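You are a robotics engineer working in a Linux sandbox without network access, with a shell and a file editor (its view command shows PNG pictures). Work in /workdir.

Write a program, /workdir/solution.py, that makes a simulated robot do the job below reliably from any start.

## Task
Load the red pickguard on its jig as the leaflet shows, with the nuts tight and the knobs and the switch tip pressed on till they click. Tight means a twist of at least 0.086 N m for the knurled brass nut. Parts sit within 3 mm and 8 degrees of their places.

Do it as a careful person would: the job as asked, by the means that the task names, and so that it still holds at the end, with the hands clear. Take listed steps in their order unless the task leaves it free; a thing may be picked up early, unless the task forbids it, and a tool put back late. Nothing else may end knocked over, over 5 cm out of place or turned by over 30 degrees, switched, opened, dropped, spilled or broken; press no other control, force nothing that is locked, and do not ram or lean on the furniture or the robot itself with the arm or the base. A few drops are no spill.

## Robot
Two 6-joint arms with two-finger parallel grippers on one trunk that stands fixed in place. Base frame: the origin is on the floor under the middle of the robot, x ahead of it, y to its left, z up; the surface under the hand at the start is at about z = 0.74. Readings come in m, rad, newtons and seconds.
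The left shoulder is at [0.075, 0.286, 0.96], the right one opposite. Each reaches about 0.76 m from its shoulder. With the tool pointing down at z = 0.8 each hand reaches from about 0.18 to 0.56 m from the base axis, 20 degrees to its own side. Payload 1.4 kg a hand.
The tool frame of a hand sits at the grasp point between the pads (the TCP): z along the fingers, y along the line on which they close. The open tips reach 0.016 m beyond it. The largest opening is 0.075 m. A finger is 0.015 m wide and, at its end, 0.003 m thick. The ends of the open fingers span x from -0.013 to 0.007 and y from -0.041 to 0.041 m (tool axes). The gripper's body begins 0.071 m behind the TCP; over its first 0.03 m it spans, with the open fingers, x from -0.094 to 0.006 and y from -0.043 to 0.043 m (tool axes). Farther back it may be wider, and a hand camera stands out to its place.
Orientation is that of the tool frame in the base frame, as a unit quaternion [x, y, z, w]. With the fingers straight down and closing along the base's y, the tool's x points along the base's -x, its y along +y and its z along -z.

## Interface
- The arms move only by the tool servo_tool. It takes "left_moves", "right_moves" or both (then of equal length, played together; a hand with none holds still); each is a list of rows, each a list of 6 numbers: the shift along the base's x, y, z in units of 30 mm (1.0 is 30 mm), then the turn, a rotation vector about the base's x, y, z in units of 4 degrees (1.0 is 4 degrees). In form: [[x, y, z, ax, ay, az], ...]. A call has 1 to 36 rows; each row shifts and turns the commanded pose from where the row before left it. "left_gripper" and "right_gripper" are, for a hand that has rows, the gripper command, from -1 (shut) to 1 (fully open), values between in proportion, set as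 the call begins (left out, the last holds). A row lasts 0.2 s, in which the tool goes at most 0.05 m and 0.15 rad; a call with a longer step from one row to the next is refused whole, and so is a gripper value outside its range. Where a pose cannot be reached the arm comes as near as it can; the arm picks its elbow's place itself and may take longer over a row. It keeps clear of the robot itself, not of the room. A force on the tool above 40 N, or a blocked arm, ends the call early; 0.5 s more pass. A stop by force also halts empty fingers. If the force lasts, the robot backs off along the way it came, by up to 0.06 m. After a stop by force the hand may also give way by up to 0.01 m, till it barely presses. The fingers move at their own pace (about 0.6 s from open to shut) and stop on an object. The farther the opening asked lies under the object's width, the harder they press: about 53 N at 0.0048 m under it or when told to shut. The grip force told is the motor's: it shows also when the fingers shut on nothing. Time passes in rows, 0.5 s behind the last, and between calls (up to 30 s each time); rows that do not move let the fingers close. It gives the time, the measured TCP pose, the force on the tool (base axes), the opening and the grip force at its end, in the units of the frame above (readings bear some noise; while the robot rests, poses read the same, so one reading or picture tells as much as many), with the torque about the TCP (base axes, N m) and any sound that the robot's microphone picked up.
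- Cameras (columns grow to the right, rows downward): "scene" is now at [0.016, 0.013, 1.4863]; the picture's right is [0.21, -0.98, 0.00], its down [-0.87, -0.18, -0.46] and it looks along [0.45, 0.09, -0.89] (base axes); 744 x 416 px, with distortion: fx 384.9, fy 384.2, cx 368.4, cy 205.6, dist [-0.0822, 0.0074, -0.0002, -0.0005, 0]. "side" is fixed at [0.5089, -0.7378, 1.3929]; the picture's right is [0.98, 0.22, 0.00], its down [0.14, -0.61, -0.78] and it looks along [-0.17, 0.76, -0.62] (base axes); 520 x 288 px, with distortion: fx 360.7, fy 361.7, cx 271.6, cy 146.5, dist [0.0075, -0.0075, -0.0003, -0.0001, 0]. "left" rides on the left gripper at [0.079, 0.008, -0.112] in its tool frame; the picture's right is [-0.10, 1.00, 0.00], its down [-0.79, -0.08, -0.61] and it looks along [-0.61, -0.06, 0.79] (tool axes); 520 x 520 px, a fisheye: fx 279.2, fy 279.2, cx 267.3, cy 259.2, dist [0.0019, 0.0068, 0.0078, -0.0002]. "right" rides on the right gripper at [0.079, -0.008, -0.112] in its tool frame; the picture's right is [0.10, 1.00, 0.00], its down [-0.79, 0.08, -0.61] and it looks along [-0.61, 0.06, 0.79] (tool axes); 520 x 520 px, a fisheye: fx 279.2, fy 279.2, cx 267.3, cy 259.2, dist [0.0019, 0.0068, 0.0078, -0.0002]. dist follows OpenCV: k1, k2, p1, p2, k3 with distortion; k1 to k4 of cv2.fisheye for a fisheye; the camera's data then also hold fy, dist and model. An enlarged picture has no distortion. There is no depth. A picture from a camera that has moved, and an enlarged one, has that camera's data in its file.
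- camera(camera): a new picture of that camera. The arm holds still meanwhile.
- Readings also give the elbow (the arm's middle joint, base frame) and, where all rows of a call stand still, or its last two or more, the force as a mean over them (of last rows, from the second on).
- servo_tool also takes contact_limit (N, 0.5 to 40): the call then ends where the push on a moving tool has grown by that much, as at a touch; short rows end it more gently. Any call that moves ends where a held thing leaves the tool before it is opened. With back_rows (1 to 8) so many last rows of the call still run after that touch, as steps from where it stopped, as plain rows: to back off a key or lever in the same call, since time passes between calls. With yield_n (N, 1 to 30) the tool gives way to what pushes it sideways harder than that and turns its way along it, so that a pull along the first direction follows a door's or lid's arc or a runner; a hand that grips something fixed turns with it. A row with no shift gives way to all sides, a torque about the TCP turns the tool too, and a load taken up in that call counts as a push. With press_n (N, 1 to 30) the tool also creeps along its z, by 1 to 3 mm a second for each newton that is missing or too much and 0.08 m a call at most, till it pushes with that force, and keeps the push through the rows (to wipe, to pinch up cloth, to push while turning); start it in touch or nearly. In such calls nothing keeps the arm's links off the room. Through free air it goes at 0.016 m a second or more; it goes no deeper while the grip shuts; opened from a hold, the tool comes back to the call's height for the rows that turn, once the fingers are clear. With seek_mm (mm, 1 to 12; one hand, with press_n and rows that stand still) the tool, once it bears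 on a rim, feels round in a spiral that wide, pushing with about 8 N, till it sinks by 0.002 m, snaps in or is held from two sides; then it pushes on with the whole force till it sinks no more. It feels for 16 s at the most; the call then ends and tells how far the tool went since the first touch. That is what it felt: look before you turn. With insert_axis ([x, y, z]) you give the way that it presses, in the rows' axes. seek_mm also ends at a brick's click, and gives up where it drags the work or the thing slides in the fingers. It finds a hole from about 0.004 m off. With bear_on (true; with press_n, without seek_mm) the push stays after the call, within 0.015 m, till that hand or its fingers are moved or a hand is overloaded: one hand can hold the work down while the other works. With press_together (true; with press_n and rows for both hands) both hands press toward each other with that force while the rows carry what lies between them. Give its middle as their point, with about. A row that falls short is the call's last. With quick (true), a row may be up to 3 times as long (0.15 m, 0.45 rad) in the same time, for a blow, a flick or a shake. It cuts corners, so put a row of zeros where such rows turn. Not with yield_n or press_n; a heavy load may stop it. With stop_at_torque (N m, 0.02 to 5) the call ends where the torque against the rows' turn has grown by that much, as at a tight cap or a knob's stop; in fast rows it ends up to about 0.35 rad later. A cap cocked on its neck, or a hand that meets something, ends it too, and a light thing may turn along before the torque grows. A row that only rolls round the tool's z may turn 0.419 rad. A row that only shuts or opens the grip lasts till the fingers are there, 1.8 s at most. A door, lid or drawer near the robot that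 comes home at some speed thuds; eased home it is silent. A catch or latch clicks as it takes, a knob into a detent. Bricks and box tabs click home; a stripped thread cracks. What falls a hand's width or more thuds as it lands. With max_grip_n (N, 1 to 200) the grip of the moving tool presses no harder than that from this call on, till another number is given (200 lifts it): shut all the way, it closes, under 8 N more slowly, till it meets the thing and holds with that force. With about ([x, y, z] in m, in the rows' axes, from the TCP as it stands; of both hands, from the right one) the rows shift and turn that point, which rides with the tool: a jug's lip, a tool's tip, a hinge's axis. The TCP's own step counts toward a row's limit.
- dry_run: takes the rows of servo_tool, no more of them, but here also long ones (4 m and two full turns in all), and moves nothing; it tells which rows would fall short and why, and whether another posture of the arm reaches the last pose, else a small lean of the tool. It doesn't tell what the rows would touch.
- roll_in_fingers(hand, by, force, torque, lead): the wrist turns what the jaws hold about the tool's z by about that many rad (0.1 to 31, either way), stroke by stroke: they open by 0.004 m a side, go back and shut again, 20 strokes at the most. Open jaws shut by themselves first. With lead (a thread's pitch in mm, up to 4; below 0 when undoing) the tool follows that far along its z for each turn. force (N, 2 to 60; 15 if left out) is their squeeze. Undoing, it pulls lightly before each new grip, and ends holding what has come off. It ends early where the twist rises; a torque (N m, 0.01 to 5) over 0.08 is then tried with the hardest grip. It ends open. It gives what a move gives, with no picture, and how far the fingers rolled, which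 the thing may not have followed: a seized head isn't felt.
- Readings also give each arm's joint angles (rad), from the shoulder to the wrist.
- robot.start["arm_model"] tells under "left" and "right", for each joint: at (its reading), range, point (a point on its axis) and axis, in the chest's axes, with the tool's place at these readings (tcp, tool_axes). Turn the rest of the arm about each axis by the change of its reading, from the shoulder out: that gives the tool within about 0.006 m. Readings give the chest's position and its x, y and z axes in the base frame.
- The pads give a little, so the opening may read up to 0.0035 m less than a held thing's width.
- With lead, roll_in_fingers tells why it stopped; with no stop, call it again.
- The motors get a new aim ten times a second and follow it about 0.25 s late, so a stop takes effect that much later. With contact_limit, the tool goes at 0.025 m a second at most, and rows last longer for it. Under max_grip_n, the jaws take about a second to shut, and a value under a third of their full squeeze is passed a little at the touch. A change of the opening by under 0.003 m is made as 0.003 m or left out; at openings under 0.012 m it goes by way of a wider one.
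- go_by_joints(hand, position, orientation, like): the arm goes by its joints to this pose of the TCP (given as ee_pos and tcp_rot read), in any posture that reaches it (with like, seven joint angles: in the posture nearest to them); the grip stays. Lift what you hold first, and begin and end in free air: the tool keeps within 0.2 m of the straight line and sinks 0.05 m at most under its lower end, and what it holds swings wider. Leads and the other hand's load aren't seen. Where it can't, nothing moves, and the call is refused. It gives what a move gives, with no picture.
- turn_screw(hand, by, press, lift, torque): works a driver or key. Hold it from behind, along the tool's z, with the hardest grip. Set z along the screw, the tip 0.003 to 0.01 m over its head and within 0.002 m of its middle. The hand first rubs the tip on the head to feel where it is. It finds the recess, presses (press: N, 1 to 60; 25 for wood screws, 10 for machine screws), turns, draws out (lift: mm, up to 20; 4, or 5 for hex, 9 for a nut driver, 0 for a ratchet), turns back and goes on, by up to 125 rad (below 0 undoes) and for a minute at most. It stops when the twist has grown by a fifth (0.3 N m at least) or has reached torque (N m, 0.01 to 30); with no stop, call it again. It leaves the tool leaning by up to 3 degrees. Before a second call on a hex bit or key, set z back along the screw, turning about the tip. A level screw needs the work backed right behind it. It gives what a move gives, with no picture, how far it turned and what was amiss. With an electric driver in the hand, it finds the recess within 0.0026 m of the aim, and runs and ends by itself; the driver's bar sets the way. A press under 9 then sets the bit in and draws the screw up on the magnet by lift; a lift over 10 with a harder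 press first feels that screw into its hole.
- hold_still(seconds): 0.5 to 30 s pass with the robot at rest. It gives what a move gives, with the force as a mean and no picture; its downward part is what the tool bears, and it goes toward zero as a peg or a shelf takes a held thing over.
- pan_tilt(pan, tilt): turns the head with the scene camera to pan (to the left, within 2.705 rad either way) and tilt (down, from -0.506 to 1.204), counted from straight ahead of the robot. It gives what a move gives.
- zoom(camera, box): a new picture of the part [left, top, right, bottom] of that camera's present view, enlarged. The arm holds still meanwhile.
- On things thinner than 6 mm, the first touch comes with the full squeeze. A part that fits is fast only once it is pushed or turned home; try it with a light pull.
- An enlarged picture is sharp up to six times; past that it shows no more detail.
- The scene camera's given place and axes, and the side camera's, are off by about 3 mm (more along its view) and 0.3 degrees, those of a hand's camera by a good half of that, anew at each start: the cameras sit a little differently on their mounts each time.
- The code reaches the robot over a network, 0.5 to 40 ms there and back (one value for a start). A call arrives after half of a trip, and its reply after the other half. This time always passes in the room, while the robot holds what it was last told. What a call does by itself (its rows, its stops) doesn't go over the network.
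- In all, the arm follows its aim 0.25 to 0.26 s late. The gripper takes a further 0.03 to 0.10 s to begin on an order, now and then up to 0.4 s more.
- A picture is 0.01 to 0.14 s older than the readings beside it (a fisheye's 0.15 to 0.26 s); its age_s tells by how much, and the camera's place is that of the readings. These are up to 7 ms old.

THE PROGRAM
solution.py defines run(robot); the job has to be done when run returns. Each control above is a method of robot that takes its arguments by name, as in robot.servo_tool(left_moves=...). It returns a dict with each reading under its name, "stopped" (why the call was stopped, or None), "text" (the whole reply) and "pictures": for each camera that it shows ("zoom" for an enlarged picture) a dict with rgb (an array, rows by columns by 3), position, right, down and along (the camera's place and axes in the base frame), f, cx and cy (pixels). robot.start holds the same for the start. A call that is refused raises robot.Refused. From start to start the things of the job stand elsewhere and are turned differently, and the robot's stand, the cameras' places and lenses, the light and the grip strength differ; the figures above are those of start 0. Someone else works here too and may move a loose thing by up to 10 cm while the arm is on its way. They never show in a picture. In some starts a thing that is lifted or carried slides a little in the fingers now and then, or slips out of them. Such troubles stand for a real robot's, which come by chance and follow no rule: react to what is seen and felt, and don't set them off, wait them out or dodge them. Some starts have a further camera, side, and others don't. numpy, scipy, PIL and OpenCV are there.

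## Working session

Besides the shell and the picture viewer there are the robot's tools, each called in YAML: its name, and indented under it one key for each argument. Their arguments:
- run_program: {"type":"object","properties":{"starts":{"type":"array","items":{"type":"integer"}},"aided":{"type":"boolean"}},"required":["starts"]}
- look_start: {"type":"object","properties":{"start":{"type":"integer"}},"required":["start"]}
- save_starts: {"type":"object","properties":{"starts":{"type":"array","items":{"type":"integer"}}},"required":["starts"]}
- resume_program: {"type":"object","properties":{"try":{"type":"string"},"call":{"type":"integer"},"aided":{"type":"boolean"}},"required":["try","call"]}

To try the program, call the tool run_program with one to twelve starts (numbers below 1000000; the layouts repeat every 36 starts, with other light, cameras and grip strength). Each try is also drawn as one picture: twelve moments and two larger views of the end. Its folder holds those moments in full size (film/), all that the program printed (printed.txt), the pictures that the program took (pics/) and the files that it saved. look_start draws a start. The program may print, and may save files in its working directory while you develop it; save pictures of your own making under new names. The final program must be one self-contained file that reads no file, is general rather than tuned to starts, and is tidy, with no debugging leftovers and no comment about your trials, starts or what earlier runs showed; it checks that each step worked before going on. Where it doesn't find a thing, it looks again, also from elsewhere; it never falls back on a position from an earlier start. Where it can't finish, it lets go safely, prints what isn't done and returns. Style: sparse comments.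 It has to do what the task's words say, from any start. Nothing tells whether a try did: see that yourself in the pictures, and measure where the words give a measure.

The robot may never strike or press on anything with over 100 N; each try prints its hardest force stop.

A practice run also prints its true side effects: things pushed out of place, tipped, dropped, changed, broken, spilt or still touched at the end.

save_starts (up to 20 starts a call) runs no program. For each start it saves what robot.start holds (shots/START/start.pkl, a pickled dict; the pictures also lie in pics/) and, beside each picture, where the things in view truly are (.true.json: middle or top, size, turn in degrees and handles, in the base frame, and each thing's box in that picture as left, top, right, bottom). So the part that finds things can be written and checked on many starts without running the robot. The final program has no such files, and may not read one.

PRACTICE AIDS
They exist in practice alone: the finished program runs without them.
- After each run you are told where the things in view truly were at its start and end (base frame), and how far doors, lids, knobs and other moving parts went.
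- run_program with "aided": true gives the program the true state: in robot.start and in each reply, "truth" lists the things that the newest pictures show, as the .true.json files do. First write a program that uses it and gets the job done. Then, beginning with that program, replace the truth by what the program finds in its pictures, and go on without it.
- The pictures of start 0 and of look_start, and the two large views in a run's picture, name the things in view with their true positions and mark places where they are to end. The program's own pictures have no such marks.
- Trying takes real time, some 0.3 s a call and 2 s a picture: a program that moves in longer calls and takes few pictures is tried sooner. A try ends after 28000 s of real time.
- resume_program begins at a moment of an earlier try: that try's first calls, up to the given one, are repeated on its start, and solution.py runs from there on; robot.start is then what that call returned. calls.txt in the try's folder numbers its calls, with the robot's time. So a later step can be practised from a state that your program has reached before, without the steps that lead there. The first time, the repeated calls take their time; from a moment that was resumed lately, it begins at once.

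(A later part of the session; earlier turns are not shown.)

```bash
cd /workdir/dev; cat p7_plan.py p4_things.py
```

```text
CELL = 0.001
MAP_LOW, MAP_SIZE = np.array([0.0, -0.75]), (1000, 1600)
SLAB_LOW, SLAB_HIGH = np.array([-0.3, -0.435, 0.798]), np.array([0.163, 0.435, 0.863])
HAND_FAR = np.linalg.norm(HAND[:, [0, 2]] - [2, 16], axis=1) * MM
LEANS = np.radians([-40, -30, -22, -12, 0, 12, 22, 32, 42, 50, 55, 59])
HOVER = 0.028


def map_cells(xy):
    return np.round((np.asarray(xy)[..., :2] - MAP_LOW) / CELL).astype(np.int32)


class Relief:
    """The heights of all that stands on the table, and copies of them that are widened by some mm."""

    def __init__(self, ground, things):
        self.heights = ground.copy()
        for thing in things:
            for solid in thing.shape.solids:
                corners = apply(thing.pose, solid.corners)
                cells = map_cells(corners)
                low = np.clip(cells.min(0), 0, MAP_SIZE)
                patch = self.heights[low[0]:cells[:, 0].max() + 1, low[1]:cells[:, 1].max() + 1]
                if patch.size:
                    mask = cv2.fillConvexPoly(np.zeros(patch.shape, np.uint8), cv2.convexHull((cells - low)[:, ::-1].astype(np.int32)), 1)
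                    patch[mask > 0] = np.maximum(patch[mask > 0], corners[:, 2].max())
        self.widened = {}

    def height(self, pts, spread):
        if spread not in self.widened:
            self.widened[spread] = cv2.dilate(self.heights, cv2.getStructuringElement(cv2.MORPH_ELLIPSE, (2 * spread + 1,) * 2))
        cells = np.clip(map_cells(pts), 0, np.array(MAP_SIZE) - 1)
        return self.widened[spread][cells[..., 0], cells[..., 1]]

    def room(self, tools, opening, spread=2):
        """How far each of these hands could sink before it comes too near to anything."""
        pts = hand_in(tools, opening)
        near = HAND_FAR < 0.045
        gaps = [pts[:, part, 2] - self.height(pts[:, part], s) - 0.05 * np.maximum(HAND_FAR[part] - 0.012, 0)
                for part, s in ((near, spread), (~near, spread + 6))]
        return np.minimum(gaps[0].min(1), gaps[1].min(1))


def hand_in(tools, opening):
    pts = np.einsum("nij,pj->npi", tools[:, :3, :3], HAND[:, :3] * MM) + tools[:, None, :3, 3]
    return pts + (np.reshape(opening, (-1, 1)) * HAND[:, 3])[..., None] * tools[:, None, :3, 1]


def body_gap(arm, tools, opening):
    """Distance from the robot's own platform, shoulder and upper arm, by the worse of the true pose and the read one."""
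    def from_line(pts, a, b):
        along = np.clip(((pts - a) * (b - a)).sum(-1) / ((b - a) ** 2).sum(-1), 0, 1)
        return np.linalg.norm(pts - a - along[..., None] * (b - a), axis=-1)

    def gaps_of(poses, q, openings):
        pts, root = hand_in(poses, openings), ARM_ROOT[arm.side]
        outside = np.maximum(SLAB_LOW - pts, pts - SLAB_HIGH)
        slab = np.linalg.norm(np.maximum(outside, 0), axis=-1) + np.minimum(outside.max(-1), 0)
        ahead = np.c_[np.cos(q[:, 0]), np.sin(q[:, 0]), np.zeros(len(q))][:, None]
        shoulder, lean = root + 0.02 * ahead, q[:, 1, None, None]
        elbow = shoulder + UPPER * (np.sin(lean) * ahead + np.cos(lean) * [0, 0, 1])
        limbs = np.minimum(from_line(pts, root - [0, 0, 0.1], root - [0, 0, 0.04]) - 0.052, from_line(pts, shoulder, elbow) - 0.046)
        return np.minimum(slab, limbs).min(1)

    opening, gaps = np.broadcast_to(opening, len(tools)), np.full(len(tools), 0.1)
    q, near = np.nan_to_num(arm.rough_joints(tools)), np.flatnonzero(tools[:, 0, 3] < 0.38)
    gaps[near] = gaps_of(tools[near], q[near], opening[near])
    near = np.flatnonzero((gaps > 0) & (gaps < 0.035))
    if len(near):
        gaps[near] = np.minimum(gaps[near], gaps_of(np.array([fk(arm.side, row) for row in q[near]]), q[near], opening[near]))
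    return gaps


TUCKED = ([0.35, 1.55, 1.0], [0.0, 1.55, 1.4])
PARKED = {"left": np.array([1.9, 0.2, 1.55, 1.39, 0, 0]), "right": np.array([-1.9, 0.2, 1.55, 1.39, 0, 0])}


def finger_pose(point, direction, lean):
    """The tool's pose with its lowest corner at point's height and the fingertips' middle over point."""
    R = rot_y(-lean) @ DOWN
    side = np.c_[FINGER_SIDE[:, 0], np.zeros(len(FINGER_SIDE)), FINGER_SIDE[:, 1]] @ R.T
    rim = np.vstack([np.linspace(side[i - 1], side[i], 60) for i in range(3)])
    tip = rim[rim[:, 2] < rim[:, 2].min() + 3.5]
    turn = rot_z(direction - PI / 2)
    return pose(point - turn @ [(tip[:, 0].min() + tip[:, 0].max()) / 2, 0, tip[:, 2].min()] * MM, turn @ R)


Grasps = namedtuple("Grasps", "poses widths costs")


def grasps_of(kind, awkward):
    """Tool poses in the axes of a part."""
    # The pickguard's horn needs a hand that leans, so that the pads lie on its straight edges.
    rows, (best, weight) = [], (0.42, 4.0) if kind is GUARD else (-0.05, 1.4 if kind is NUT else 0.8)
    for grip in kind.grips:
        for direction, place, lean in product(np.radians(grip.directions), grip.places, LEANS):
            cost = grip.cost + 0.01 * norm(np.subtract(place, grip.places[0])) + weight * (lean - best) ** 2
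            far_out = not -0.53 < lean < 0.88
            if awkward or (grip.cost < 1 and not far_out):
                # Leaning back, the heels of the pads would catch a pot's body.
                heel = 7 * max(-np.sin(lean), 0) * (kind is POT)
                rows.append((finger_pose(np.r_[place, grip.tips + heel] * MM, direction, lean), grip.width * MM, cost + 0.7 * far_out))
    return Grasps(*map(np.array, zip(*rows)))


def gape(width):
    return np.minimum(width + np.minimum(0.005 + width / 2, 0.014), FULL_OPENING)


def stretch(q):
    """How near the elbow is to straight, where small moves come out badly."""
    return np.maximum(1.0 - q[..., 2], 0) + 10 * np.maximum(0.66 - q[..., 2], 0)


def blind(tools, rise):
    """Whether the robot's platform hides the place of the fingertips from the camera of a hand this much higher."""
    tips, sights = tools[:, :3, :3] @ FINGERTIP + tools[:, :3, 3], tools[:, :3, :3] @ (CAMERA_PLACE - FINGERTIP) + [0, 0, rise]
    share = np.minimum((SLAB_HIGH[2] - tips[:, 2]) / np.maximum(sights[:, 2], 0.001), 1)
    return (np.abs(tips + share[:, None] * sights)[:, :2] < SLAB_HIGH[:2] + 0.012).all(1)


def ease(arm, tools, openings, relief, rise=HOVER):
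    """The cost of bringing the hand down to each of these poses; infinite where it can't be done."""
    shape = tools.shape[:-2]
    tools, opening = tools.reshape(-1, 4, 4), np.broadcast_to(openings, shape).ravel()
    above = pose((0, 0, rise)) @ tools
    q = arm.rough_joints(tools)
    margin = np.minimum(joint_margin(q), joint_margin(arm.rough_joints(above)))
    cost = np.full(len(tools), np.inf)
    for chunk in np.array_split(np.flatnonzero(margin > 0.035), 1 + len(tools) // 4000):
        chunk = chunk[relief.room(tools[chunk], opening[chunk]) > -0.0005]
        gap = np.minimum(body_gap(arm, tools[chunk], opening[chunk]), body_gap(arm, above[chunk], opening[chunk])) - arm.wary
        tight = relief.room(tools[chunk], opening[chunk], 6) < -0.0005
        cost[chunk] = (np.where(gap > 0.005, 0, np.inf) + 40 * np.maximum(0.02 - gap, 0) + 0.6 * tight
                       + blind(tools[chunk], rise) + 5 * np.maximum(0.2 - margin[chunk], 0) + 2 * stretch(q[chunk]))
    return cost.reshape(shape)


Leg = namedtuple("Leg", "arm grasp width cost goal final")


def plan_legs(arms, grasps, start, goals, spots, relief, last=None, depth=3):
    """The cheapest first carry on the way from start to one of the goals, by way of spots on the table.

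    last(arm, grasps) gives an extra cost for each goal and grasp of the final carry."""
    def costs(poses):
        return np.array([ease(arm, poses[:, None] @ grasps.poses, gape(grasps.widths), relief) for arm in arms])

    at_start = costs(start[None])[:, 0]
    if not np.isfinite(at_start).any():
        return None
    useful = np.isfinite(at_start).any(0) | (grasps.costs < 1.2)
    at_start, grasps = at_start[:, useful], Grasps(*(column[useful] for column in grasps))
    at_goal = costs(goals) + (np.array([last(arm, grasps) for arm in arms]) if last else 0)
    finish = at_goal.min(1) + grasps.costs + grasps.costs ** 2
    direct = at_start + finish
    a, g = np.unravel_index(direct.argmin(), direct.shape)
    best = (direct[a, g], Leg(arms[a], *(column[g] for column in grasps), goals[at_goal[a, :, g].argmin()], True))
    if best[0] > 1.0 and len(spots):
        at_spot = costs(spots) + 0.5 * grasps.costs
        remaining = (at_spot + finish[:, None]).min((0, 2))
        for _ in range(depth - 2):
            onward = (at_spot + remaining[:, None]).min(1)
            remaining = np.minimum(remaining, 1.2 + (at_spot + onward[:, None]).min((0, 2)))
        total = 1.2 + at_start[:, None] + at_spot + remaining[:, None]
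        a, s, g = np.unravel_index(total.argmin(), total.shape)
        if total[a, s, g] < best[0]:
            best = (total[a, s, g], Leg(arms[a], *(column[g] for column in grasps), spots[s], False))
    return best[1] if np.isfinite(best[0]) else None


def random_tools(n, most_lean):
    tools = np.tile(np.eye(4), (n, 1, 1))
    angles = np.random.default_rng(1).uniform([-PI, 0, -PI], [PI, most_lean, PI], (n, 3))
    tools[:, :3, :3] = Rotation.from_euler("ZYZ", angles).as_matrix() @ DOWN
    return tools


def slides(arms, thing, relief, edge):
    """The shifts that keep a part on the bench and clear of the rest, each with the cost of grasping it there."""
    T, grasps = thing.pose, grasps_of(thing.kind, False)
    outline, lengths = apply(T, thing.shape.edges[::3, :3]), np.arange(0, 0.09, 0.005)
    for way in raised(ring(1, 24), 0):
        crowd = (np.abs(relief.height(outline + lengths[:, None, None] * way, 3) - relief.height(T[:3, 3], 0)) > 0.002).mean(1)
        inside = T[0, 3] + lengths * way[0] > min(edge + 0.05, T[0, 3]) - 0.001
        free = np.cumprod(inside & (crowd <= np.minimum.accumulate(crowd) + 0.02)).sum()
        for length in lengths[4:free:3]:
            end = shifted(T, length * way)
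            tools = np.array([turned(end, a, end[:3, 3]) for a in (-0.3, 0, 0.3)])[:, None] @ grasps.poses
            grasping = np.min([ease(arm, tools, gape(grasps.widths), relief) + grasps.costs for arm in arms], (0, 2))
            far = min(norm((end[:3, 3] - ARM_ROOT[arm.side])[:2]) for arm in arms)
            yield np.minimum(grasping, 3).mean() + 8 * max(far - 0.56, 0) + 3 * length, length * way


def hooks(arm, thing, own, way):
    """Poses of the shut hand, sunk in behind a part; how deep each catches it, and how far off its middle."""
    tools, rng = random_tools(60000, 1.3), np.random.default_rng(3)
    corners, side = apply(thing.pose, thing.shape.corners), np.cross([0, 0, 1], way)
    aside = rng.uniform(-0.4, 0.4, len(tools)) * np.ptp(corners @ side)
    behind = rng.uniform(-0.6, 1, len(tools)) * (np.ptp(corners @ way) / 2 + 0.016)
    tools[:, :3, 3] = thing.centre() + np.outer(aside, side) - np.outer(behind, way) - tools[:, :3, :3] @ FINGERTIP
    keep = np.flatnonzero(joint_margin(arm.rough_joints(tools)) > 0)[:5000]
    tools, aside = tools[keep], aside[keep]
    tools[:, 2, 3] -= np.minimum(own.room(tools, 0, 1), own.room(pose(0.002 * way) @ tools, 0, 1)) - 0.0005
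    depth = -own.room(pose(0.012 * way) @ tools, 0, 1)
    return tools[depth > 0.001], depth[depth > 0.001], np.abs(aside[depth > 0.001])


def plan_slide(arms, thing, relief, edge):
    """The arm, the pose in which its shut fingers catch behind a part, how deep, and the shift that brings it within reach."""
    own, options = Relief(np.full_like(relief.heights, apply(thing.pose, thing.shape.corners)[:, 2].min()), [thing]), []
    for rank, (cost, shift) in enumerate(sorted(slides(arms, thing, relief, edge), key=lambda option: option[0])[:40]):
        if options and rank > 7:
            break
        for arm in arms:
            tools, depth, aside = hooks(arm, thing, own, unit(shift))
            along_way = np.array([pose(s * shift) for s in (0, 0.5, 1.1)])[:, None] @ tools
            costs = cost + ease(arm, along_way, 0.0, relief).max(0) + 0.004 / depth + 50 * aside + tools[:, 2, 2]
            if np.isfinite(costs).any():
                options.append((costs.min(), arm, tools[costs.argmin()], depth[costs.argmin()], shift))
    if not options:
        raise Failed("the %s is out of reach" % thing.name)
    return min(options, key=lambda option: option[0])[1:]


def longest_stroke(arms, axis, opening, relief, near, failures):
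    """The arm, first pose and angle of the longest clockwise turn of the fingertips about a point."""
    angles, options, rng = np.arange(0, -4 * PI, -0.07), [], np.random.default_rng(failures)
    for lean in np.radians([0, 12, 22, 32, 42]):
        first = finger_pose(axis, 0.0, lean)
        tools = np.array([turned(first, a, axis) for a in angles])
        for arm in arms:
            q = arm.rough_joints(tools)
            free = np.isfinite(ease(arm, tools, opening, relief, 0.006)) & (joint_margin(q) > 0.07)
            for start, end in np.flatnonzero(np.diff(np.r_[0, free, 0])).reshape(-1, 2):
                merit = 0.4 * (arm is near) - 1.5 * lean + rng.uniform(0, 0.5 * failures) - angles[end - 1]
                options += [(merit + angles[i] - 10 * stretch(q[i]), arm, tools[i], angles[i] - angles[end - 1]) for i in range(start, end - 12)]
    if not options:
        raise Failed("no hand can turn the nut")
    return max(options, key=lambda option: option[0])[1:]


def route(arm, goal, relief, opening, load=None):
    """Joint values from where the arm is to goal, over whatever stands between; load is points in the tool's axes."""
    def lifted(q, rise, pulls=(0.0, 0.3, -0.5, 0.8)):
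        T = arm.tool(q)
        inward, least = unit(np.r_[ARM_ROOT[arm.side][:2] - T[:2, 3], 0]), min(gap(q, q), 0.012) - 0.001
        for aside in [inward * pull for pull in pulls] + [[0.6, 0, 0], [1.2, 0, 0]]:
            raised_q = arm.rough_joints(shifted(T, rise * np.add(aside, [0, 0, 1]))) - arm.rough_joints(T) + q
            if joint_margin(raised_q) > 0.02 and gap(q, raised_q) > least:
                return raised_q
        return q

    def passed(a, b):
        return np.array([arm.tool(a + (b - a) * s) for s in np.linspace(0, 1, int(np.abs(b - a).max() / 0.025) + 2)])

    def gap(a, b):
        return body_gap(arm, passed(a, b), opening).min()

    def spare(a, b):
        tools = passed(a, b)
        near_end = np.linalg.norm(tools[:, None, :2, 3] - ends, axis=-1).min(1) < 0.012
        room = 2 * body_gap(arm, tools, opening).min()
        for part, spread in ((tools[near_end], 1), (tools[~near_end], 8)):
            room = min(room, relief.room(part, opening, spread).min(initial=1))
            if load is not None:
                pts = np.einsum("nij,pj->npi", part[:, :3, :3], load) + part[:, None, :3, 3]
                room = min(room, (pts[..., 2] - relief.height(pts, spread)).min(initial=1))
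        return room

    def ways():
        for rise in (0, 0.012, 0.025, 0.045, 0.07, 0.1, 0.14):
            yield [lifted(arm.q, rise), lifted(goal, rise)]
        lifts = ((0.025, (0, 0.3, -0.5)), (0.07, (0, 0.3, -0.5)), (0.14, (0, 0.3, -0.5)), (0.05, (1.5, 0)), (0.1, (1, 0)))
        for (rise, pulls), tuck in product(lifts, TUCKED):
            a, b = lifted(arm.q, rise, pulls), lifted(goal, rise, pulls)
            first, last = (np.r_[q[0], tuck, q[4:]] for q in (a, b))
            yield from ([a, b], [a, (first + last) / 2, b], [a, first, last, b])

    ends, best = np.array([arm.tool()[:2, 3], arm.tool(goal)[:2, 3]]), (-np.inf, None)
    given = min(spare(arm.q, arm.q), spare(goal, goal))
    for way in ways():
        room = min(spare(a, b) for a, b in zip(way, way[1:]))
        if room > best[0] + 0.001 and min(spare(arm.q, way[0]), spare(way[-1], goal)) > min(given, 0.004) - 0.002:
            best = (room, way)
        if best[0] > 0.012:
            break
    if best[0] < 0:
        raise Failed("there is no clear way for the %s arm" % arm.side)
    stops = [arm.q] + best[1] + [goal]
    return [q for a, b in zip(stops, stops[1:]) if np.abs(b - a).max() > 1e-4
            for q in eased(a, b, arm.side, float(np.clip(gap(a, b), 0.007, 0.035)))] or [goal]


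TABLE, JIG_TOP = 0.74, 0.77
POLES = (np.arange(6) - 2.5) * 10.4
COIL_SPOTS = [(82, 34, 90), (22, 34, 90), (-38, 34, 80)]
POT_SPOTS = [(-38, -39, -90), (-83, -49, -90), (-118, -75, -90)]
SWITCH_SPOT = (14, -58, 40)
PEGS = [(116, 78), (120, -46), (-30, -84), (-70, 88)]
GUARD_FACE = np.array([
    [136.8, 87.7], [80.5, 99.3], [-85.7, 99.3], [-85.7, 75.8], [-64, 75.8], [-64, -7.2], [-108.8, -7.2],
    [-138.2, -38.6], [-138.2, -100.5], [24.5, -100.5], [74.6, -62.4], [136.8, -62.4], [136.8, -30.2],
    [119.4, 4.8], [107.1, 4.8], [107.1, 63.9], [136.8, 63.9]])


def jig_shape():
    marks = [mark(box(296, 220), 0, 1, 6.0), mark(rectangle(-127, -113, 11.3, 86.6), 0, 0, 5.0)]
    marks += [mark(placed(tapered(42.5, 11, 27.1, 4.3), *spot), 0, -1, 3.0) for spot in COIL_SPOTS]
    for spot in POT_SPOTS:
        marks += [mark(placed(ring(12.9, 12)[2:11], *spot), 0, -1, 3.0, closed=False),
                  mark(placed(rectangle(10, 19, -9.5, 9.5), *spot), 0, -1, 3.0, closed=False)]
    marks += [mark(placed(box(40.9, 13), *SWITCH_SPOT), 0, -1, 3.0)] + [mark(ring(7, 16, peg), 5) for peg in PEGS]
    return Shape([], marks, bulk=[prism(box(296, 220), -30, 0)] + [prism(ring(7, 12, peg), 0, 5) for peg in PEGS])


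def guard_shape():
    marks = [mark(GUARD_FACE, 2.3, -1, 4.0), mark(placed(box(30, 4.4), *SWITCH_SPOT), 2.3)]
    marks += [mark(placed(stadium(71.8, 19.6, 6), *spot), 2.3, 0, 3.0) for spot in COIL_SPOTS]
    marks += [mark(ring(5.1, 12, spot[:2]), 2.3) for spot in POT_SPOTS]
    pieces = [[0, 1, 2, 3, 16], [4, 5, 14, 15], [5, 6, 7, 8, 9, 10], [5, 10, 11, 12, 13]]
    return Shape([], marks, bulk=[prism(GUARD_FACE[piece], 0, 2.3) for piece in pieces])


def leaflet_shape():
    face = np.array([[0, -211, 0], [153, -211, 261], [153, 211, 261], [0, 211, 0]], float)
    normal = unit(np.array([-261, 0, 153.0]))
    rim = [row for a, b in zip(face, np.roll(face, -1, 0)) for row in line_samples(a, b, 8.0, 1, normal, normal, 1)]
    depths = (0, 4, 10, 18, 28, 40, 60, 90, 120, 153)
    slices = [[[x, y, z] for x in pair for y in (-211, 211) for z in (-1, x * 261 / 153)] for pair in zip(depths, depths[1:])]
    return Shape([], [np.array(rim)], bulk=slices + [prism(rectangle(153, 200, -211, 211), 0, 261)])


def lying(kind, tilt, period, grips):
    R = rot(np.radians(tilt))
    corners = kind.shape.corners @ R.T
    rest = pose(-np.r_[(corners.min(0) + corners.max(0))[:2] / 2, corners[:, 2].min()], R)
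    return Kind("lying " + kind.name, kind.shape.moved(rest), period, kind.colour, grips, kind, rest)


def hollow(outline):
    return mark(outline, 0, -1, face=(0, 0, -1))


def along(*places):
    return [(x, 0) for x in places]


def across(*places):
    return [(0, y) for y in places]


# A grip: directions of closing in degrees, width, height of the fingertips, and places on the part, in mm.
# From a cost of 1 on it only serves to fetch a part that can't be taken otherwise.
Grip = namedtuple("Grip", "directions width tips places cost", defaults=(along(0), 0.0))
# A kind's colour is in tones against the jig's wood.
# A part that lies is a kind of its own, which a quarter turn makes the upright one.
Kind = namedtuple("Kind", "name shape period colour grips upright rest", defaults=(None, (), None, None))
ROUND, ACROSS, LENGTHWISE = tuple(range(0, 360, 15)), (90, 270), (0, 180)
ASKEW = (60, 75, 105, 120, 240, 255, 285, 300)
MIDDLE, ENDS = along(0, -10, 10), along(0, -10, 10, -18, 18, -25, 25)

JIG = Kind("jig", jig_shape(), 2 * PI)
LEAFLET = Kind("leaflet", leaflet_shape(), 2 * PI)
STAND = Kind("stand", Shape([prism(box(196, 118), -22, -0.5)], step=50), 2 * PI)
BAR = Kind("bar", Shape([prism(box(152, 28), 0, 14)], creases=False, step=4.0), PI)
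SLAB = Shape([prism(rectangle(-200, 163, -435, 435), 798, 863)], step=500)
HORN = [(-75, 87.5)]
GUARD = Kind("pickguard", guard_shape(), 2 * PI, None, [Grip((88, 268), 25, -3, HORN), Grip((88, 268), 25, 0.3, HORN, 1.0)])
COIL = Kind("coil", Shape(
    [prism(tapered(42, 10.5, 27, 4.2), 0, 2.5), prism(stadium(64.8, 13.2), 2.5, 16.6), prism(stadium(65.3, 13.6), 16.6, 18)],
    [mark(ring(2.65, 10, (x, 0)), 18.7, 1) for x in POLES], creases=False),
    PI, (-1.1, -0.16, 0.07), [Grip(ACROSS, 14, 11.5, MIDDLE), Grip(LENGTHWISE, 65.6, 11.5, cost=0.3),
                              Grip(ACROSS, 14, 13.5, ENDS, 1.0), Grip(LENGTHWISE, 65.6, 13.5, cost=1.2),
                              Grip(ASKEW, 21, 13, ENDS, 2.0)])
COVER = Kind("cover", Shape(
    [loft((stadium(70.7, 18.6), 0), (stadium(70.7, 18.6), 17), (stadium(68.7, 16.6), 18.05))],
    [mark(ring(2.57, 10, (x, 0)), 18.05, -1) for x in POLES] + [hollow(stadium(66.4, 14.3))]),
    PI, (-0.02, -0.16, 0.02), [Grip(ACROSS, 18.4, 8, MIDDLE), Grip(LENGTHWISE, 70.4, 8, cost=0.7),
                               Grip(ACROSS, 18.4, 12.5, ENDS, 1.0), Grip(LENGTHWISE, 70.4, 12.5, cost=1.5),
                               Grip(ASKEW, 26, 12, ENDS, 2.0)])
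POT = Kind("pot", Shape(
    [lathe((11.8, 0), (11.8, 10.6)), lathe((11.7, 10.6), (11.7, 13.5)), prism(rectangle(6, 18.2, -9.1, 9.1), 8.3, 10.6),
     lathe((4.7, 13.5), (4.7, 21.6), n=16), lathe((2.9, 21.6), (2.9, 34.9), (2.2, 36), n=12)]),
    2 * PI, (-0.5, -0.14, 0.06), [Grip(ROUND[12:], 9.5, 15.3), Grip(ROUND[:12], 9.5, 15.3, cost=0.5), Grip(ROUND, 5.8, 25, cost=1.0)])
SWITCH = Kind("switch", Shape(
    [prism(box(39.7, 11.9), 4, 19.5), prism(box(39.7, 11.9), 19.5, 28.9), prism(box(49.9, 12), 28.9, 29.7),
     prism(box(6.7, 2), 29.7, 36.8), lathe((1.4, 36.8), (1.4, 45.1), (0.5, 45.7), n=10)], bulk=[prism(box(38, 10), 0, 4)]),
    PI, (-0.5, -0.29, 0.01), [Grip(ACROSS, 12, 24, MIDDLE), Grip(LENGTHWISE, 50, 25, cost=0.5),
                             Grip(ASKEW, 19, 24, along(0, -14, 14), 2.0)])
NUT = Kind("nut", Shape([lathe((7.5, 0), (7.5, 4.4), (7.0, 5))], [mark(ring(4.9, 16), 5), mark(ring(7.0, 28), 5)]),
           0, (-0.58, -0.17, 0.03), [Grip(ROUND, 15, 0.6)])
KNOB = Kind("knob", Shape([lathe((9.5, 0), (9.5, 15.5), (8.25, 17.3), (4, 18.7))],
                          [mark(ring(9.5, 28), 15.5), mark(ring(8.25, 28), 17.3), hollow(ring(3.2, 14))]),
            0, (-0.23, -0.36, 0.05), [Grip(ROUND, 19, 4), Grip(ROUND, 19, 11, cost=1.0)])
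TIP = Kind("switch tip", Shape([lathe((5.3, 0), (5.9, 0.7), (5.9, 13.9), (4.8, 15.7), (2.3, 16.9), n=20)],
                                 [hollow(ring(1.7, 10)), hollow(ring(2.5, 10))], step=1.5, creases=False),
           0, (0.06, -0.16, 0.02), [Grip(ROUND, 11.8, 3)])
LEVER = Kind("lever", Shape([], [mark(ring(1.4, 24), 45, 1, 0.4), mark(box(7, 2.3), 36.9, 1, 1.0)], bulk=[lathe((1.4, 37), (1.4, 44.9), n=10)]), PI)
LYING_TIP = lying(TIP, (0, 90, 0), 2 * PI, [Grip(ACROSS, 11.8, 1, along(0, 2, 4, 6)), Grip(LENGTHWISE, 16.9, 1, cost=1.0),
                                              Grip(ROUND, 18.5, 1, cost=2.0)])
LYING_COIL = lying(COIL, (102, 0, 0), 2 * PI, [Grip(LENGTHWISE, 65.6, 3, across(-2, -4)), Grip(ACROSS, 19, 6, MIDDLE, 0.3)])
LYING_COVER = lying(COVER, (90, 0, 0), 2 * PI, [Grip(LENGTHWISE, 70.4, 3, across(0, -3)), Grip(ACROSS, 18, 8, MIDDLE, 0.3)])
LYING_KNOB = lying(KNOB, (0, 90, 0), 2 * PI, [Grip(ACROSS, 19, 3, along(0, 2, 4)), Grip(LENGTHWISE, 18.7, 4, cost=1.0)])
NUT_ON_EDGE = lying(NUT, (0, 90, 0), PI, [Grip(ACROSS, 15, 0.6, along(0, 4.4, 5))])
NUT_UPSIDE_DOWN = lying(NUT_ON_EDGE, (0, 90, 0), 0, [Grip(ACROSS, 15, 0.6, along(0, 1)), Grip(ROUND, 15, 0.6, cost=0.3)])._replace(shape=NUT.shape)
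PARTS = (COIL, COVER, SWITCH, POT, KNOB, NUT, LYING_TIP, TIP)
FALLEN = (LYING_COIL, LYING_COVER, LYING_KNOB, NUT_ON_EDGE,
          lying(SWITCH, (90, 0, 0), 2 * PI, [Grip(LENGTHWISE, 39.7, 1, across(10, 13))]),
          lying(POT, (88.9, 14.1, 0), 2 * PI, [Grip((9, 189), 9.5, 8, [(-1.7, -1.2)])]),
          lying(POT, (-88.9, 14.1, 0), 2 * PI, [Grip((171, 351), 9.5, 8, [(-1.7, 1.2)])])._replace(name="pot on its other side"))
OVERTURNED = (lying(LYING_COIL, (78, 0, 0), PI, [Grip(LENGTHWISE, 65.6, 3), Grip(ACROSS, 21, 12, MIDDLE, 0.3)]),
              lying(LYING_COVER, (90, 0, 0), PI, [Grip(LENGTHWISE, 70.4, 3), Grip(ACROSS, 18.4, 8, MIDDLE, 0.3)]),
              lying(LYING_KNOB, (0, 90, 0), 0, [Grip(ACROSS, 19, 5), Grip(ROUND, 19, 5, cost=0.3)]),
              lying(LYING_TIP, (0, 90, 0), 0, [Grip(ACROSS, 11.8, 5), Grip(ROUND, 11.8, 5, cost=0.3)]))
SHINY = (POT.name, SWITCH.name, NUT.name, KNOB.name)
TOPS = {"jig": 0.0, "pickguard": 0.0023, "bar": 0.014}


def part_name(kind):
    return part_name(kind.upright) if kind.upright else kind.name


class Thing:
    def __init__(self, kind, T):
        self.name, self.seat, self.unsure = part_name(kind), None, bool(kind.upright)
        self.become(kind, T)

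    def become(self, kind, T):
        self.kind, self.shape, self.pose = kind, kind.shape, T

    def centre(self):
        return apply(self.pose, self.shape.centre)

    def near(self, things, distance):
        return any(norm(thing.centre() - self.centre()) < distance for thing in things)

    def is_propped(self):
        return self.kind.rest is not None and not self.kind.upright


def propped(kind, T):
    """A part that leans on something in a pose of its own. Any narrow place that is no wedge will do to fetch it from there."""
    tilted, grips = lying(kind, np.degrees(rotvec(T[:3, :3])), 2 * PI, []), []
    pts, top = tilted.shape.edges[:, :3] / MM, 2 * tilted.shape.centre[2] / MM
    for tips in np.linspace(0.6, max(top - 6, 0.6), 7):
        options = []
        for direction, offset in product(ROUND, (0, -5, 5)):
            turn = rot_z(np.radians(direction))
            ahead, aside, height = (pts @ turn).T
            band, upper = (ahead[(height > tips + rise) & (np.abs(aside - offset) < 7)] for rise in (0, 3))
            if len(upper) > 3 and 8 < np.ptp(band) < 71:
                cost = 2 + 0.015 * (np.ptp(band) + abs(tips - 0.3 * top) + 2 * abs(offset)) + 0.3 * (np.ptp(band) - np.ptp(upper))
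                options.append(Grip([direction], np.ptp(band), tips, [turn[:2, :2] @ [(band.min() + band.max()) / 2, offset]], cost))
        grips += sorted(options, key=lambda grip: grip.cost)[:14]
    return Thing(tilted._replace(name=kind.name, grips=grips, upright=None), T @ inv(tilted.rest))


FINGER_SIDE = np.array([[7, 16], [-3, 16], [-55, -36], [-94, -48], [-94, -71], [7, -71]], float)


def finger_thickness(x, z):
    return np.interp(16 - z, [0, 25, 60, 87], [3, 8, 27, 27])


def finger_solid():
    inner = [[x, 0, z] for x, z in FINGER_SIDE[[0, 1, 2, 5]]] + [[-55, 0, -71]]
    return Solid(inner + [[7, 3, 16], [-3, 3, 16], [7, 30, -45], [-55, 22, -45], [7, 30, -71]])


FINGER = finger_solid()
PALM = Solid(prism(rectangle(-96, 8, -65, 65), -220, -64))


def hand_hides(eye, pts, opening):
    """Which points, in the tool's axes, lie behind the fingers or the palm."""
    hidden = PALM.hides(eye, pts, 0.002)
    for flip in ([1, 1, 1], [1, -1, 1]):
        shift = [0, opening / 2, 0]
        hidden |= FINGER.hides(eye * flip - shift, pts * flip - shift, 0.0012)
    return hidden


def hand_points():
    """Points on the hand in mm, and for each how far it moves with the opening."""
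    rim = np.vstack([np.linspace(a, b, n, endpoint=False) for a, b, n in zip(
        FINGER_SIDE, np.roll(FINGER_SIDE, -1, 0), (3, 9, 4, 2, 4, 1))] + [[[7, z] for z in (-45, -30, -15, -5, 3, 9, 13)]])
    fingers = [[x, s * y, z, s / 2] for x, z in rim for s in (1, -1) for y in (0, finger_thickness(x, z))]
    body = [[x, y, z, 0] for x in (-94, -60, -27, 6) for y in np.array([-43, -15, 15, 43]) * (1.3 if x > -90 else 1)
            for z in (-71, -101)]
    body += [[x, y, z, 0] for z, r in ((-125, 32), (-165, 42), (-205, 45)) for x, y in ring(r, 8, (-44, 0))]
    body += [[x, y, z, 0] for x in (64, 94) for y in (-22, 0, 22) for z in (-103, -133)] + [[35, 0, -115, 0]]
    return np.array(fingers + body, float)


def finger_edges():
    """The outline of the two dark fingertips when they are fully open."""
    lines = np.array([[-23, 0.33, -4, -4, -0.16, 15], [-2, 0.23, 16, 5, 0.23, 16], [6.1, 0.2, 16, 6.1, 2.2, 16], [6, 3.2, 13, 6, 6.75, -7]])
    return np.array([row for side in (1, -1) for a, b in (lines.reshape(-1, 2, 3) + [0, 37.45, 0]) * [1, side, 1]
                     for row in line_samples(a, b, 1.0, side, (0, 0, 1), (0, 0, 1), 1)])


HAND, FINGER_EDGES = hand_points(), finger_edges()
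FINGERTIP = np.array([0.002, 0.0, 0.016])
```

```bash
cd /workdir/dev; cat p0_kin.py p6_arm.py
```

```text
from collections import namedtuple
from contextlib import suppress
from copy import copy
from functools import cache
from itertools import product

import numpy as np
import cv2
from scipy.optimize import least_squares
from scipy.spatial import ConvexHull
from scipy.spatial.transform import Rotation

PI = np.pi
SIDES = ("left", "right")
DOWN = np.diag([-1.0, 1.0, -1.0])


def rot(v):
    return Rotation.from_rotvec(np.array(v, float)).as_matrix()


def rotvec(R):
    return Rotation.from_matrix(R).as_rotvec()


def rot_z(a):
    c, s = np.cos(a), np.sin(a)
    return np.array([[c, -s, 0], [s, c, 0], [0, 0, 1.0]])


def rot_y(a):
    c, s = np.cos(a), np.sin(a)
    return np.array([[c, 0, s], [0, 1.0, 0], [-s, 0, c]])


def rot_x(a):
    c, s = np.cos(a), np.sin(a)
    return np.array([[1.0, 0, 0], [0, c, -s], [0, s, c]])


def pose(p=(0, 0, 0), R=None):
    T = np.eye(4)
    T[:3, 3] = p
    if R is not None:
        T[:3, :3] = R
    return T


def flat_pose(x, y, z, yaw):
    return pose((x, y, z), rot_z(yaw))


def inv(T):
    return pose(-T[:3, :3].T @ T[:3, 3], T[:3, :3].T)


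def apply(T, pts):
    return np.asarray(pts) @ T[:3, :3].T + T[:3, 3]


def shifted(T, d):
    return pose(T[:3, 3] + np.asarray(d), T[:3, :3])


def yaw_of(T):
    return np.arctan2(T[1, 0], T[0, 0])


def wrap(a, period=2 * PI):
    return (a + period / 2) % period - period / 2


def norm(v):
    return float(np.linalg.norm(v))


# Joint values used here: base yaw, shoulder, elbow, wrist pitch, wrist lean, wrist roll.
JOINT_LOW = np.array([-2.55, -1.535, 0.035, -1.535, -1.535, -2.059])
JOINT_HIGH = np.array([2.55, 2.059, 3.054, 1.535, 1.535, 2.059])
UPPER, FORE, FORE_BEND = 0.264, np.hypot(0.245, 0.06), np.arctan2(0.06, 0.245)
WRIST_DROP, WRIST_IN_TOOL = 0.074, np.array([-0.044, 0.0, -0.1663])
ARM_ROOT = {"left": np.array([0.06, 0.3, 0.96]), "right": np.array([0.06, -0.3, 0.96])}


def arm_points(side, q):
    """Shoulder, elbow, wrist pitch joint and wrist centre, and the tool's pose."""
    Z = rot_z(q[0])
    bend, pitch = q[1] + q[2] - PI / 2 - FORE_BEND, q[1] + q[2] + q[3] - PI
    shoulder = ARM_ROOT[side] + Z @ [0.02, 0, 0]
    elbow = shoulder + Z @ [UPPER * np.sin(q[1]), 0, UPPER * np.cos(q[1])]
    knuckle = elbow + Z @ [FORE * np.cos(bend), 0, -FORE * np.sin(bend)]
    wrist = knuckle + Z @ rot_y(pitch) @ [0, 0, -WRIST_DROP]
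    R = Z @ rot_y(pitch) @ rot_x(q[4]) @ rot_z(q[5]) @ DOWN
    return np.array([shoulder, elbow, knuckle, wrist]), pose(wrist - R @ WRIST_IN_TOOL, R)


def fk(side, q):
    return arm_points(side, q)[1]


def ik(side, T):
    """Joint values for one pose or a stack of poses; NaN where it is out of reach."""
    R = T[..., :3, :3]
    w = T[..., :3, 3] + R @ WRIST_IN_TOOL - ARM_ROOT[side]
    q1 = np.arctan2(w[..., 1], w[..., 0])
    c, s = np.cos(q1)[..., None], np.sin(q1)[..., None]
    M = R @ DOWN
    m0, m1, m2 = c * M[..., 0, :] + s * M[..., 1, :], c * M[..., 1, :] - s * M[..., 0, :], M[..., 2, :]
    pitch = np.arctan2(m0[..., 2], m2[..., 2])
    q5 = np.arcsin(np.clip(-m1[..., 2], -1, 1))
    q6 = np.arctan2(m1[..., 0], m1[..., 1])
    r = np.hypot(w[..., 0], w[..., 1]) - 0.02 + WRIST_DROP * np.sin(pitch)
    h = w[..., 2] + WRIST_DROP * np.cos(pitch)
    with np.errstate(invalid="ignore"):
        bend = np.arccos((r * r + h * h - UPPER ** 2 - FORE ** 2) / (2 * UPPER * FORE))
    q2 = np.arctan2(r, h) - np.arctan2(FORE * np.sin(bend), UPPER + FORE * np.cos(bend))
    q3 = bend + FORE_BEND
    return np.stack([q1, q2, q3, pitch + PI - q2 - q3, q5, q6], -1)


def joint_margin(q):
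    """Distance to the nearest joint stop or to the stretched elbow; -1 where out of reach."""
    m = np.minimum(q - JOINT_LOW, JOINT_HIGH - q).min(-1)
    return np.nan_to_num(np.minimum(m, 0.5 * (q[..., 2] - FORE_BEND - 0.2)), nan=-1.0)


def jacobian(side, q, point=(0, 0, 0)):
    """Motion of a point given in the tool's axes, and the tool's turn, for each joint."""
    (shoulder, elbow, knuckle, wrist), T = arm_points(side, q)
    Z = rot_z(q[0])
    axes = np.array([Z[:, 2], Z[:, 1], Z[:, 1], Z[:, 1], Z @ rot_y(q[1] + q[2] + q[3] - PI)[:, 0], -T[:3, 2]])
    origins = np.array([ARM_ROOT[side], shoulder, elbow, knuckle, wrist, wrist])
    return np.vstack([np.cross(axes, apply(T, point) - origins).T, axes.T])


def gravity_torque(side, q):
    (shoulder, elbow, knuckle, wrist), T = arm_points(side, q)
    centres = np.array([(shoulder + elbow) / 2, (elbow + knuckle) / 2, (knuckle + wrist) / 2, wrist,
                        apply(T, [-0.04, 0, -0.09])])
    weights = 9.81 * np.array([1.2, 1.0, 0.45, 0.4, 0.75])
    ahead = rot_z(q[0])[:, 0]
    pitching = [weights[k:] @ ((centres[k:] - joint) @ ahead) for k, joint in enumerate((shoulder, elbow, knuckle))]
    return np.r_[0, pitching, -weights[4] * jacobian(side, q, [-0.04, 0, -0.09])[2, 4:]]


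FULL_OPENING = 0.075
STIFFNESS = np.array([80.0, 80.0, 80.0, 10.0, 10.0, 10.0])
SLACK = np.array([2.3, 0.7, 0.3, 0.3, 1.0, 0.5]) * 1e-3
MOST_LEAD = np.array([4, 10, 6, 30, 30, 15]) * 1e-3
CAMERA_PLACE = np.array([0.079, 0.0, -0.112])
# Calibration: joint offsets, the root's displacement, the camera's displacement, sag for each N m.
MODEL_MEAN = np.r_[np.zeros(18), 0, 0.7, 0.7, 5, 20, 0] * 1e-3
MODEL_SIGMA = np.r_[30, 30, 30, 60, 60, 60, 10, 10, 10, 12, 12, 12, 2, 2, 2, 3.5, 3.5, 3.5, 0.1, 0.5, 0.7, 4, 15, 0.1] * 1e-3


class Failed(Exception):
    pass


def eased(q0, q1, side, step=0.035, turn=0.11):
    """Joint values along a straight way in joint space, slow at both ends."""
    probes = [fk(side, q0 + (q1 - q0) * s) for s in np.linspace(0, 1, 7)]
    gaps = np.array([difference(a, b) for a, b in zip(probes, probes[1:])])
    n = 6 * max(np.linalg.norm(gaps[:, :3], axis=1).max() / step, np.linalg.norm(gaps[:, 3:], axis=1).max() / turn)
    speeds = np.ones(int(np.ceil(n)) + 2)
    speeds[[0, -1]], speeds[-2] = 0.3, 0.7
    return [q0 + (q1 - q0) * s for s in np.cumsum(speeds) / speeds.sum()]


class Arm:
    """One arm: its readings, where they put the hand in the workplace, and moves that allow for friction."""

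    def __init__(self, robot, side):
        self.robot, self.side = robot, side
        self.model, self.drift = MODEL_MEAN.copy(), np.eye(4)
        self.play, self.bias, self.drag = np.zeros(6), np.zeros(6), np.zeros(6)
        self.q, self.heard, self.stop, self.wood = None, "", None, None
        self.read(robot.start)
        self.aim, self.rest, self.lost = fk(side, self.q), self.q, True
        self.opening, self.calm, self.lead, self.wary = FULL_OPENING, True, np.zeros(6), 0.0
        self.first_view = View(robot.start["pictures"][side])
        self.mount, self.tips_seen = inv(self.aim) @ self.first_view.T, None

    def read(self, reply):
        j = np.array(reply[self.side + "_joint angles"])[[0, 1, 3, 4, 5, 6]] - [0, 0, 0, 0, PI / 2, 0]
        q = j * ([-1, 1, 1, 1, 1, 1] if self.side == "left" else [1, 1, 1, 1, -1, -1])
        T, J = fk(self.side, q), jacobian(self.side, q)
        turn = Rotation.from_quat(reply[self.side + "_tcp_rot"]).as_matrix() @ T[:3, :3].T
        miss = np.r_[reply[self.side + "_ee_pos"] - T[:3, 3], rotvec(turn)]
        spread = np.diag([0.01, 0.01, 0.01, 1.5, 1.5, 1.5])
        self.note(q + J.T @ np.linalg.solve(J @ J.T + spread, miss))
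        self.width, self.twist = reply[self.side + "_width"], reply[self.side + "_moment"][2]
        self.heard += reply.get("heard") or ""
        return reply

    def note(self, q):
        if self.q is not None:
            self.play = np.clip(self.play + q - self.q, -SLACK, SLACK)
        self.q = q

    def true_pose(self, q, play, model):
        bent = q - play + model[:6] + model[18:] * gravity_torque(self.side, q)
        return self.root(model) @ fk(self.side, bent)

    def root(self, model):
        return self.drift @ pose(ARM_ROOT[self.side]) @ nudge(model[6:12]) @ pose(-ARM_ROOT[self.side])

    def tool(self, q=None):
        return self.true_pose(self.q if q is None else q, self.play, self.model)

    def rough_joints(self, T):
        return ik(self.side, inv(self.root(self.model)) @ T) - self.model[:6] - self.model[18:] * [0, 9, 5, 0.5, 0, 0]

    def joints(self, T):
        q = ik(self.side, inv(self.root(self.model)) @ T) - self.model[:6]
        if not np.isfinite(q).all():
            raise Failed("a pose is out of reach")
        q = q - self.model[18:] * gravity_torque(self.side, q)
        return q + np.clip(self.play + q - self.q, -SLACK, SLACK)

    def friction(self, q):
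        load = np.abs(gravity_torque(self.side, q))
        return np.array([3.0, 1.3 * load[1], 8.0, 3.5 + 5 * load[3], 5.0, 5.0]) * 1e-3 + self.drag

    def resync(self):
        """Makes the commanded pose known again, and takes off any push."""
        aim = fk(self.side, self.q + self.bias)
        try:
            self.read(self.robot.go_by_joints(hand=self.side, position=aim[:3, 3].tolist(),
                                              orientation=Rotation.from_matrix(aim[:3, :3]).as_quat().tolist()))
        except self.robot.Refused:
            aim = aim if self.lost else self.aim
        self.aim, self.rest, self.lead, self.lost = aim, self.q, np.zeros(6), False

    def rows(self, aims):
        rows = []
        for q in aims:
            T = fk(self.side, np.clip(q, JOINT_LOW + 0.002, JOINT_HIGH - 0.002))
            row = np.r_[(T[:3, 3] - self.aim[:3, 3]) / 0.03, rotvec(T[:3, :3] @ self.aim[:3, :3].T) / np.radians(4)]
            parts = int(max(norm(row[:3]) / 1.6, norm(row[3:]) / 2.1)) + 1
            rows += [(row.round(9) / parts).tolist()] * parts
            self.aim = T
        return rows

    def send(self, aims, still=0, **options):
        """Plays joint aims; tells whether all of them ran."""
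        if self.lost:
            self.resync()
        rows, self.calm = self.rows(aims) + [[0.0] * 6] * still, still > 1 or not aims
        for i in range(0, len(rows), 36):
            reply = self.read(self.robot.servo_tool(**{self.side + "_moves": rows[i:i + 36]}, **options))
            self.stop = reply["stopped"]
            if self.stop or any("out of reach" in key for key in reply):
                self.lost, self.wary = True, self.wary + 0.006 * ("robot's body" in reply["text"])
                return False
        return True

    def follow(self, path, push=None, still=0, **options):
        """Goes through these joint values, each joint led by its friction; push adds a force row by row."""
        if self.lost:
            self.resync()
        aims, before, start = [], self.q, self.q
        for i, q in enumerate(path):
            way = np.clip((q - before) / 0.0006, -1, 1) * (np.abs(path[-1] - start) + 4 * np.abs(q - before) > 0.002)
            aims.append(q + way * self.friction(q) + self.bias + (0 if push is None else push[i]))
            before = q
        for q in path[:-1]:
            self.note(q)
        done = self.send(aims, still, **options)
        self.rest, self.lead = self.q, np.zeros(6)
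        if done and push is None and still > 1:
            self.learn(aims[-1], way, 0.08)
        return done

    def learn(self, aim, way, rate):
        miss = np.clip(aim - self.q - way * self.friction(self.q) - self.bias, -0.008, 0.008) * (np.abs(way) == 1)
        self.bias = np.clip(self.bias + rate * miss, -0.02, 0.02)
        self.drag = np.clip(self.drag + rate * miss * way, -0.002, 0.008)

    def step(self, change, gain=0.45):
        """One small move of some joints, led further the longer they fall short; the others rest amid their friction."""
        way, before = np.sign(change), self.q
        self.send([np.where(way, self.q, self.rest) + change + way * 0.9 * self.friction(self.q) + self.bias + self.lead])
        self.rest = np.where(way, self.q, self.rest)
        short = np.abs(way) * np.clip(change - (self.q - before), -0.006, 0.006)
        self.lead = np.clip(self.lead + gain * short, -MOST_LEAD, MOST_LEAD)

    def line(self, T, step=0.012):
        A = self.tool()
        shift, turn = T[:3, 3] - A[:3, 3], rotvec(T[:3, :3] @ A[:3, :3].T)
        speeds = np.ones(int(max(norm(shift) / step, norm(turn) / 0.08)) + 2)
        speeds[-1] = 0.4
        return [self.joints(pose(A[:3, 3] + s * shift, rot(s * turn) @ A[:3, :3])) for s in np.cumsum(speeds) / speeds.sum()]

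    def move(self, T, step=0.012, **options):
        if not self.follow(self.line(T, step), **options) or norm((self.tool() - T)[:3, 3]) > 0.012:
            raise Failed("the %s arm was stopped" % self.side)

    def settle(self, goal, hold=np.eye(4), within=0.001, reach=0.02, rise=0.0, tries=6):
        """Small steps of shoulder and wrist till a frame held by the hand is at goal; gives what is left.

        reach weighs the heading. With rise, it stops that high, where the shoulder alone would carry it on to goal."""
        for attempt in range(tries + 1):
            P, J = self.tool() @ hold, jacobian(self.side, self.q, hold[:3, 3])
            miss = np.r_[goal[:3, 3] - P[:3, 3], rotvec(goal[:3, :3] @ P[:3, :3].T)[2] * (reach > 0)]
            slope = J[:2, 1] / J[2, 1] * (rise > 0)
            miss[:3] -= np.r_[slope * miss[2], -rise]
            error = max(norm(miss[:2]), abs(miss[3]) * reach)
            level = abs(miss[2]) < max(0.4 * rise, within)
            if (level and error < within) or attempt == tries:
                return error
            J = np.vstack([J[:2] - np.outer(slope, J[2]), J[2], J[5]])
            joints, aims = ([3, 4, 5], [0, 1, 3]) if level else ([1, 3, 4, 5], [0, 1, 2, 3])
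            change = np.zeros(6)
            change[joints] = np.linalg.solve(J[np.ix_(aims, joints)], miss[aims])
            self.step(change * (np.abs(change) * [0, 0.5, 0, 0.25, 0.18, reach] > 0.5 * within))

    def feel(self, goal, hold, reach, sink, tries=12):
        """Lowers a held frame lightly onto goal's level and slides it toward goal; tells whether it sank in."""
        for _ in range(tries):
            P, J = self.tool() @ hold, jacobian(self.side, self.q, hold[:3, 3])
            miss = np.r_[goal[:3, 3] - P[:3, 3], rotvec(goal[:3, :3] @ P[:3, :3].T)[2] * (reach > 0)]
            if miss[2] > sink:
                return True
            miss[:2] -= J[:2, 1] / J[2, 1] * min(miss[2], 0)
            change = np.zeros(6)
            change[3:] = np.linalg.solve(J[[0, 1, 5], 3:], miss[[0, 1, 3]])
            change *= np.abs(change) * [0, 0, 0, 0.25, 0.18, reach] > 0.00015
            change[1] = max(miss[2] - sink - 0.001, -0.003) / J[2, 1]
            self.step(change, 0.9)
        return goal[2, 3] - (self.tool() @ hold)[2, 3] > sink

    def touch(self, goal, hold):
        """Lowers a held frame in short steps till it comes to rest near goal; tells whether it does."""
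        heights = [(self.tool() @ hold)[2, 3]]
        while heights[-1] > goal[2, 3] - 0.006 and len(heights) < 12:
            self.feel(shifted(goal, [0, 0, heights[-1] - goal[2, 3]]), hold, 0.0, 0.001, 1)
            heights.append((self.tool() @ hold)[2, 3])
            if len(heights) > 3 and heights[-4] - heights[-1] < 0.001:
                return True
        return False

    def bear(self, path, forces, point, still=0):
        """Follows a path while a point of the tool pushes down with these forces."""
        forces = np.broadcast_to(forces, len(path))
        return self.follow(path, [jacobian(self.side, q, point)[2] * -f / STIFFNESS for q, f in zip(path, forces)], still)

    def swing(self, T, axis, angle, force=0.0, step=0.14):
        """Turns the tool from pose T about a vertical axis while it bears down; tells whether it got there."""
        speeds = np.ones(int(abs(angle) / step) + 1 + (abs(angle) > 0.5))
        speeds[[0, -1]] = 0.6
        path = [self.joints(turned(T, a, axis)) for a in angle * np.cumsum(speeds) / speeds.sum()]
        return self.bear(path, force, apply(inv(T), axis))

    def steady_twist(self):
        twists = [self.twist]
        for _ in range(3):
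            self.send([], still=1)
            twists.append(self.twist)
        return np.mean(twists)

    def grip_options(self, opening):
        self.opening = float(np.clip(opening, 0, FULL_OPENING))
        return {self.side + "_gripper": 2 * self.opening / FULL_OPENING - 1}

    def grip(self, opening, **options):
        self.send([], still=1, **self.grip_options(opening), **options)

    def relax(self):
        self.follow([self.q])

    def shut(self):
        """Closes gently first, so that a part that is met askew isn't flung away."""
        self.relax()
        self.grip(0, max_grip_n=7)
        self.grip(0, max_grip_n=200)

    def picture(self, point, radius):
        """An enlarged picture of a ball round a point, with the camera's true pose."""
        if not self.calm:
            self.send([], still=1)
        lens, local = self.first_view, apply(inv(self.tool() @ self.mount_error(self.model) @ self.mount), point)
        half = float(np.clip(lens.f[0] * np.arctan2(radius, norm(local)), 42, 200))
        u, v = np.clip(lens.pixels(local), half, lens.w - half)
        reply = self.robot.zoom(camera=self.side, box=[u - half, v - half, u + half, v + half])
        if self.side + "_ee_pos" in reply:
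            self.read(reply)
        view = View(reply["pictures"]["zoom"])
        view.arm, view.width, view.q, view.play = self, self.width, self.q, self.play
        self.place_view(view)
        return view

    def mount_error(self, model):
        return pose(CAMERA_PLACE) @ nudge(model[12:18]) @ pose(-CAMERA_PLACE)

    def place_view(self, view):
        view.tool = self.true_pose(view.q, view.play, self.model)
        view.T = view.tool @ self.mount_error(self.model) @ self.mount

    def find_fingers(self, views):
        """Measures where the open fingertips lie before the camera."""
        views, frame = [copy(view) for view in views], pose(FINGERTIP)
        for view in views:
            view.T = self.mount
        edges = carried(FINGER_EDGES, inv(frame))
        fit = fit_pose(views, lambda *_: edges, frame, frame, [0.004] * 3 + [0.003] * 3, (20, 14, 10, 6, 4, 2.5))
        self.tips_seen = fit.pose[:3, 3] if fit.support > 0.4 else None

    def calibrate(self, sightings):
        """Fits the model to pictures: each gives a known pose as seen from the camera, and how sure that is."""
        def misses(model):
            out = [(model - MODEL_MEAN) / MODEL_SIGMA]
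            for view, seen, anchor, weight in sightings:
                camera = self.true_pose(view.q, view.play, model) @ self.mount_error(model) @ self.mount
                out.append(weight @ difference(camera @ seen, anchor))
            if self.tips_seen is not None:
                out.append((apply(self.mount_error(model), self.tips_seen) - FINGERTIP) / 0.00025)
            return np.concatenate(out)

        self.model = least_squares(misses, self.model, x_scale=MODEL_SIGMA, loss="soft_l1", f_scale=2.0, max_nfev=8).x
        return float(np.sqrt(np.mean(misses(self.model) ** 2)))
```

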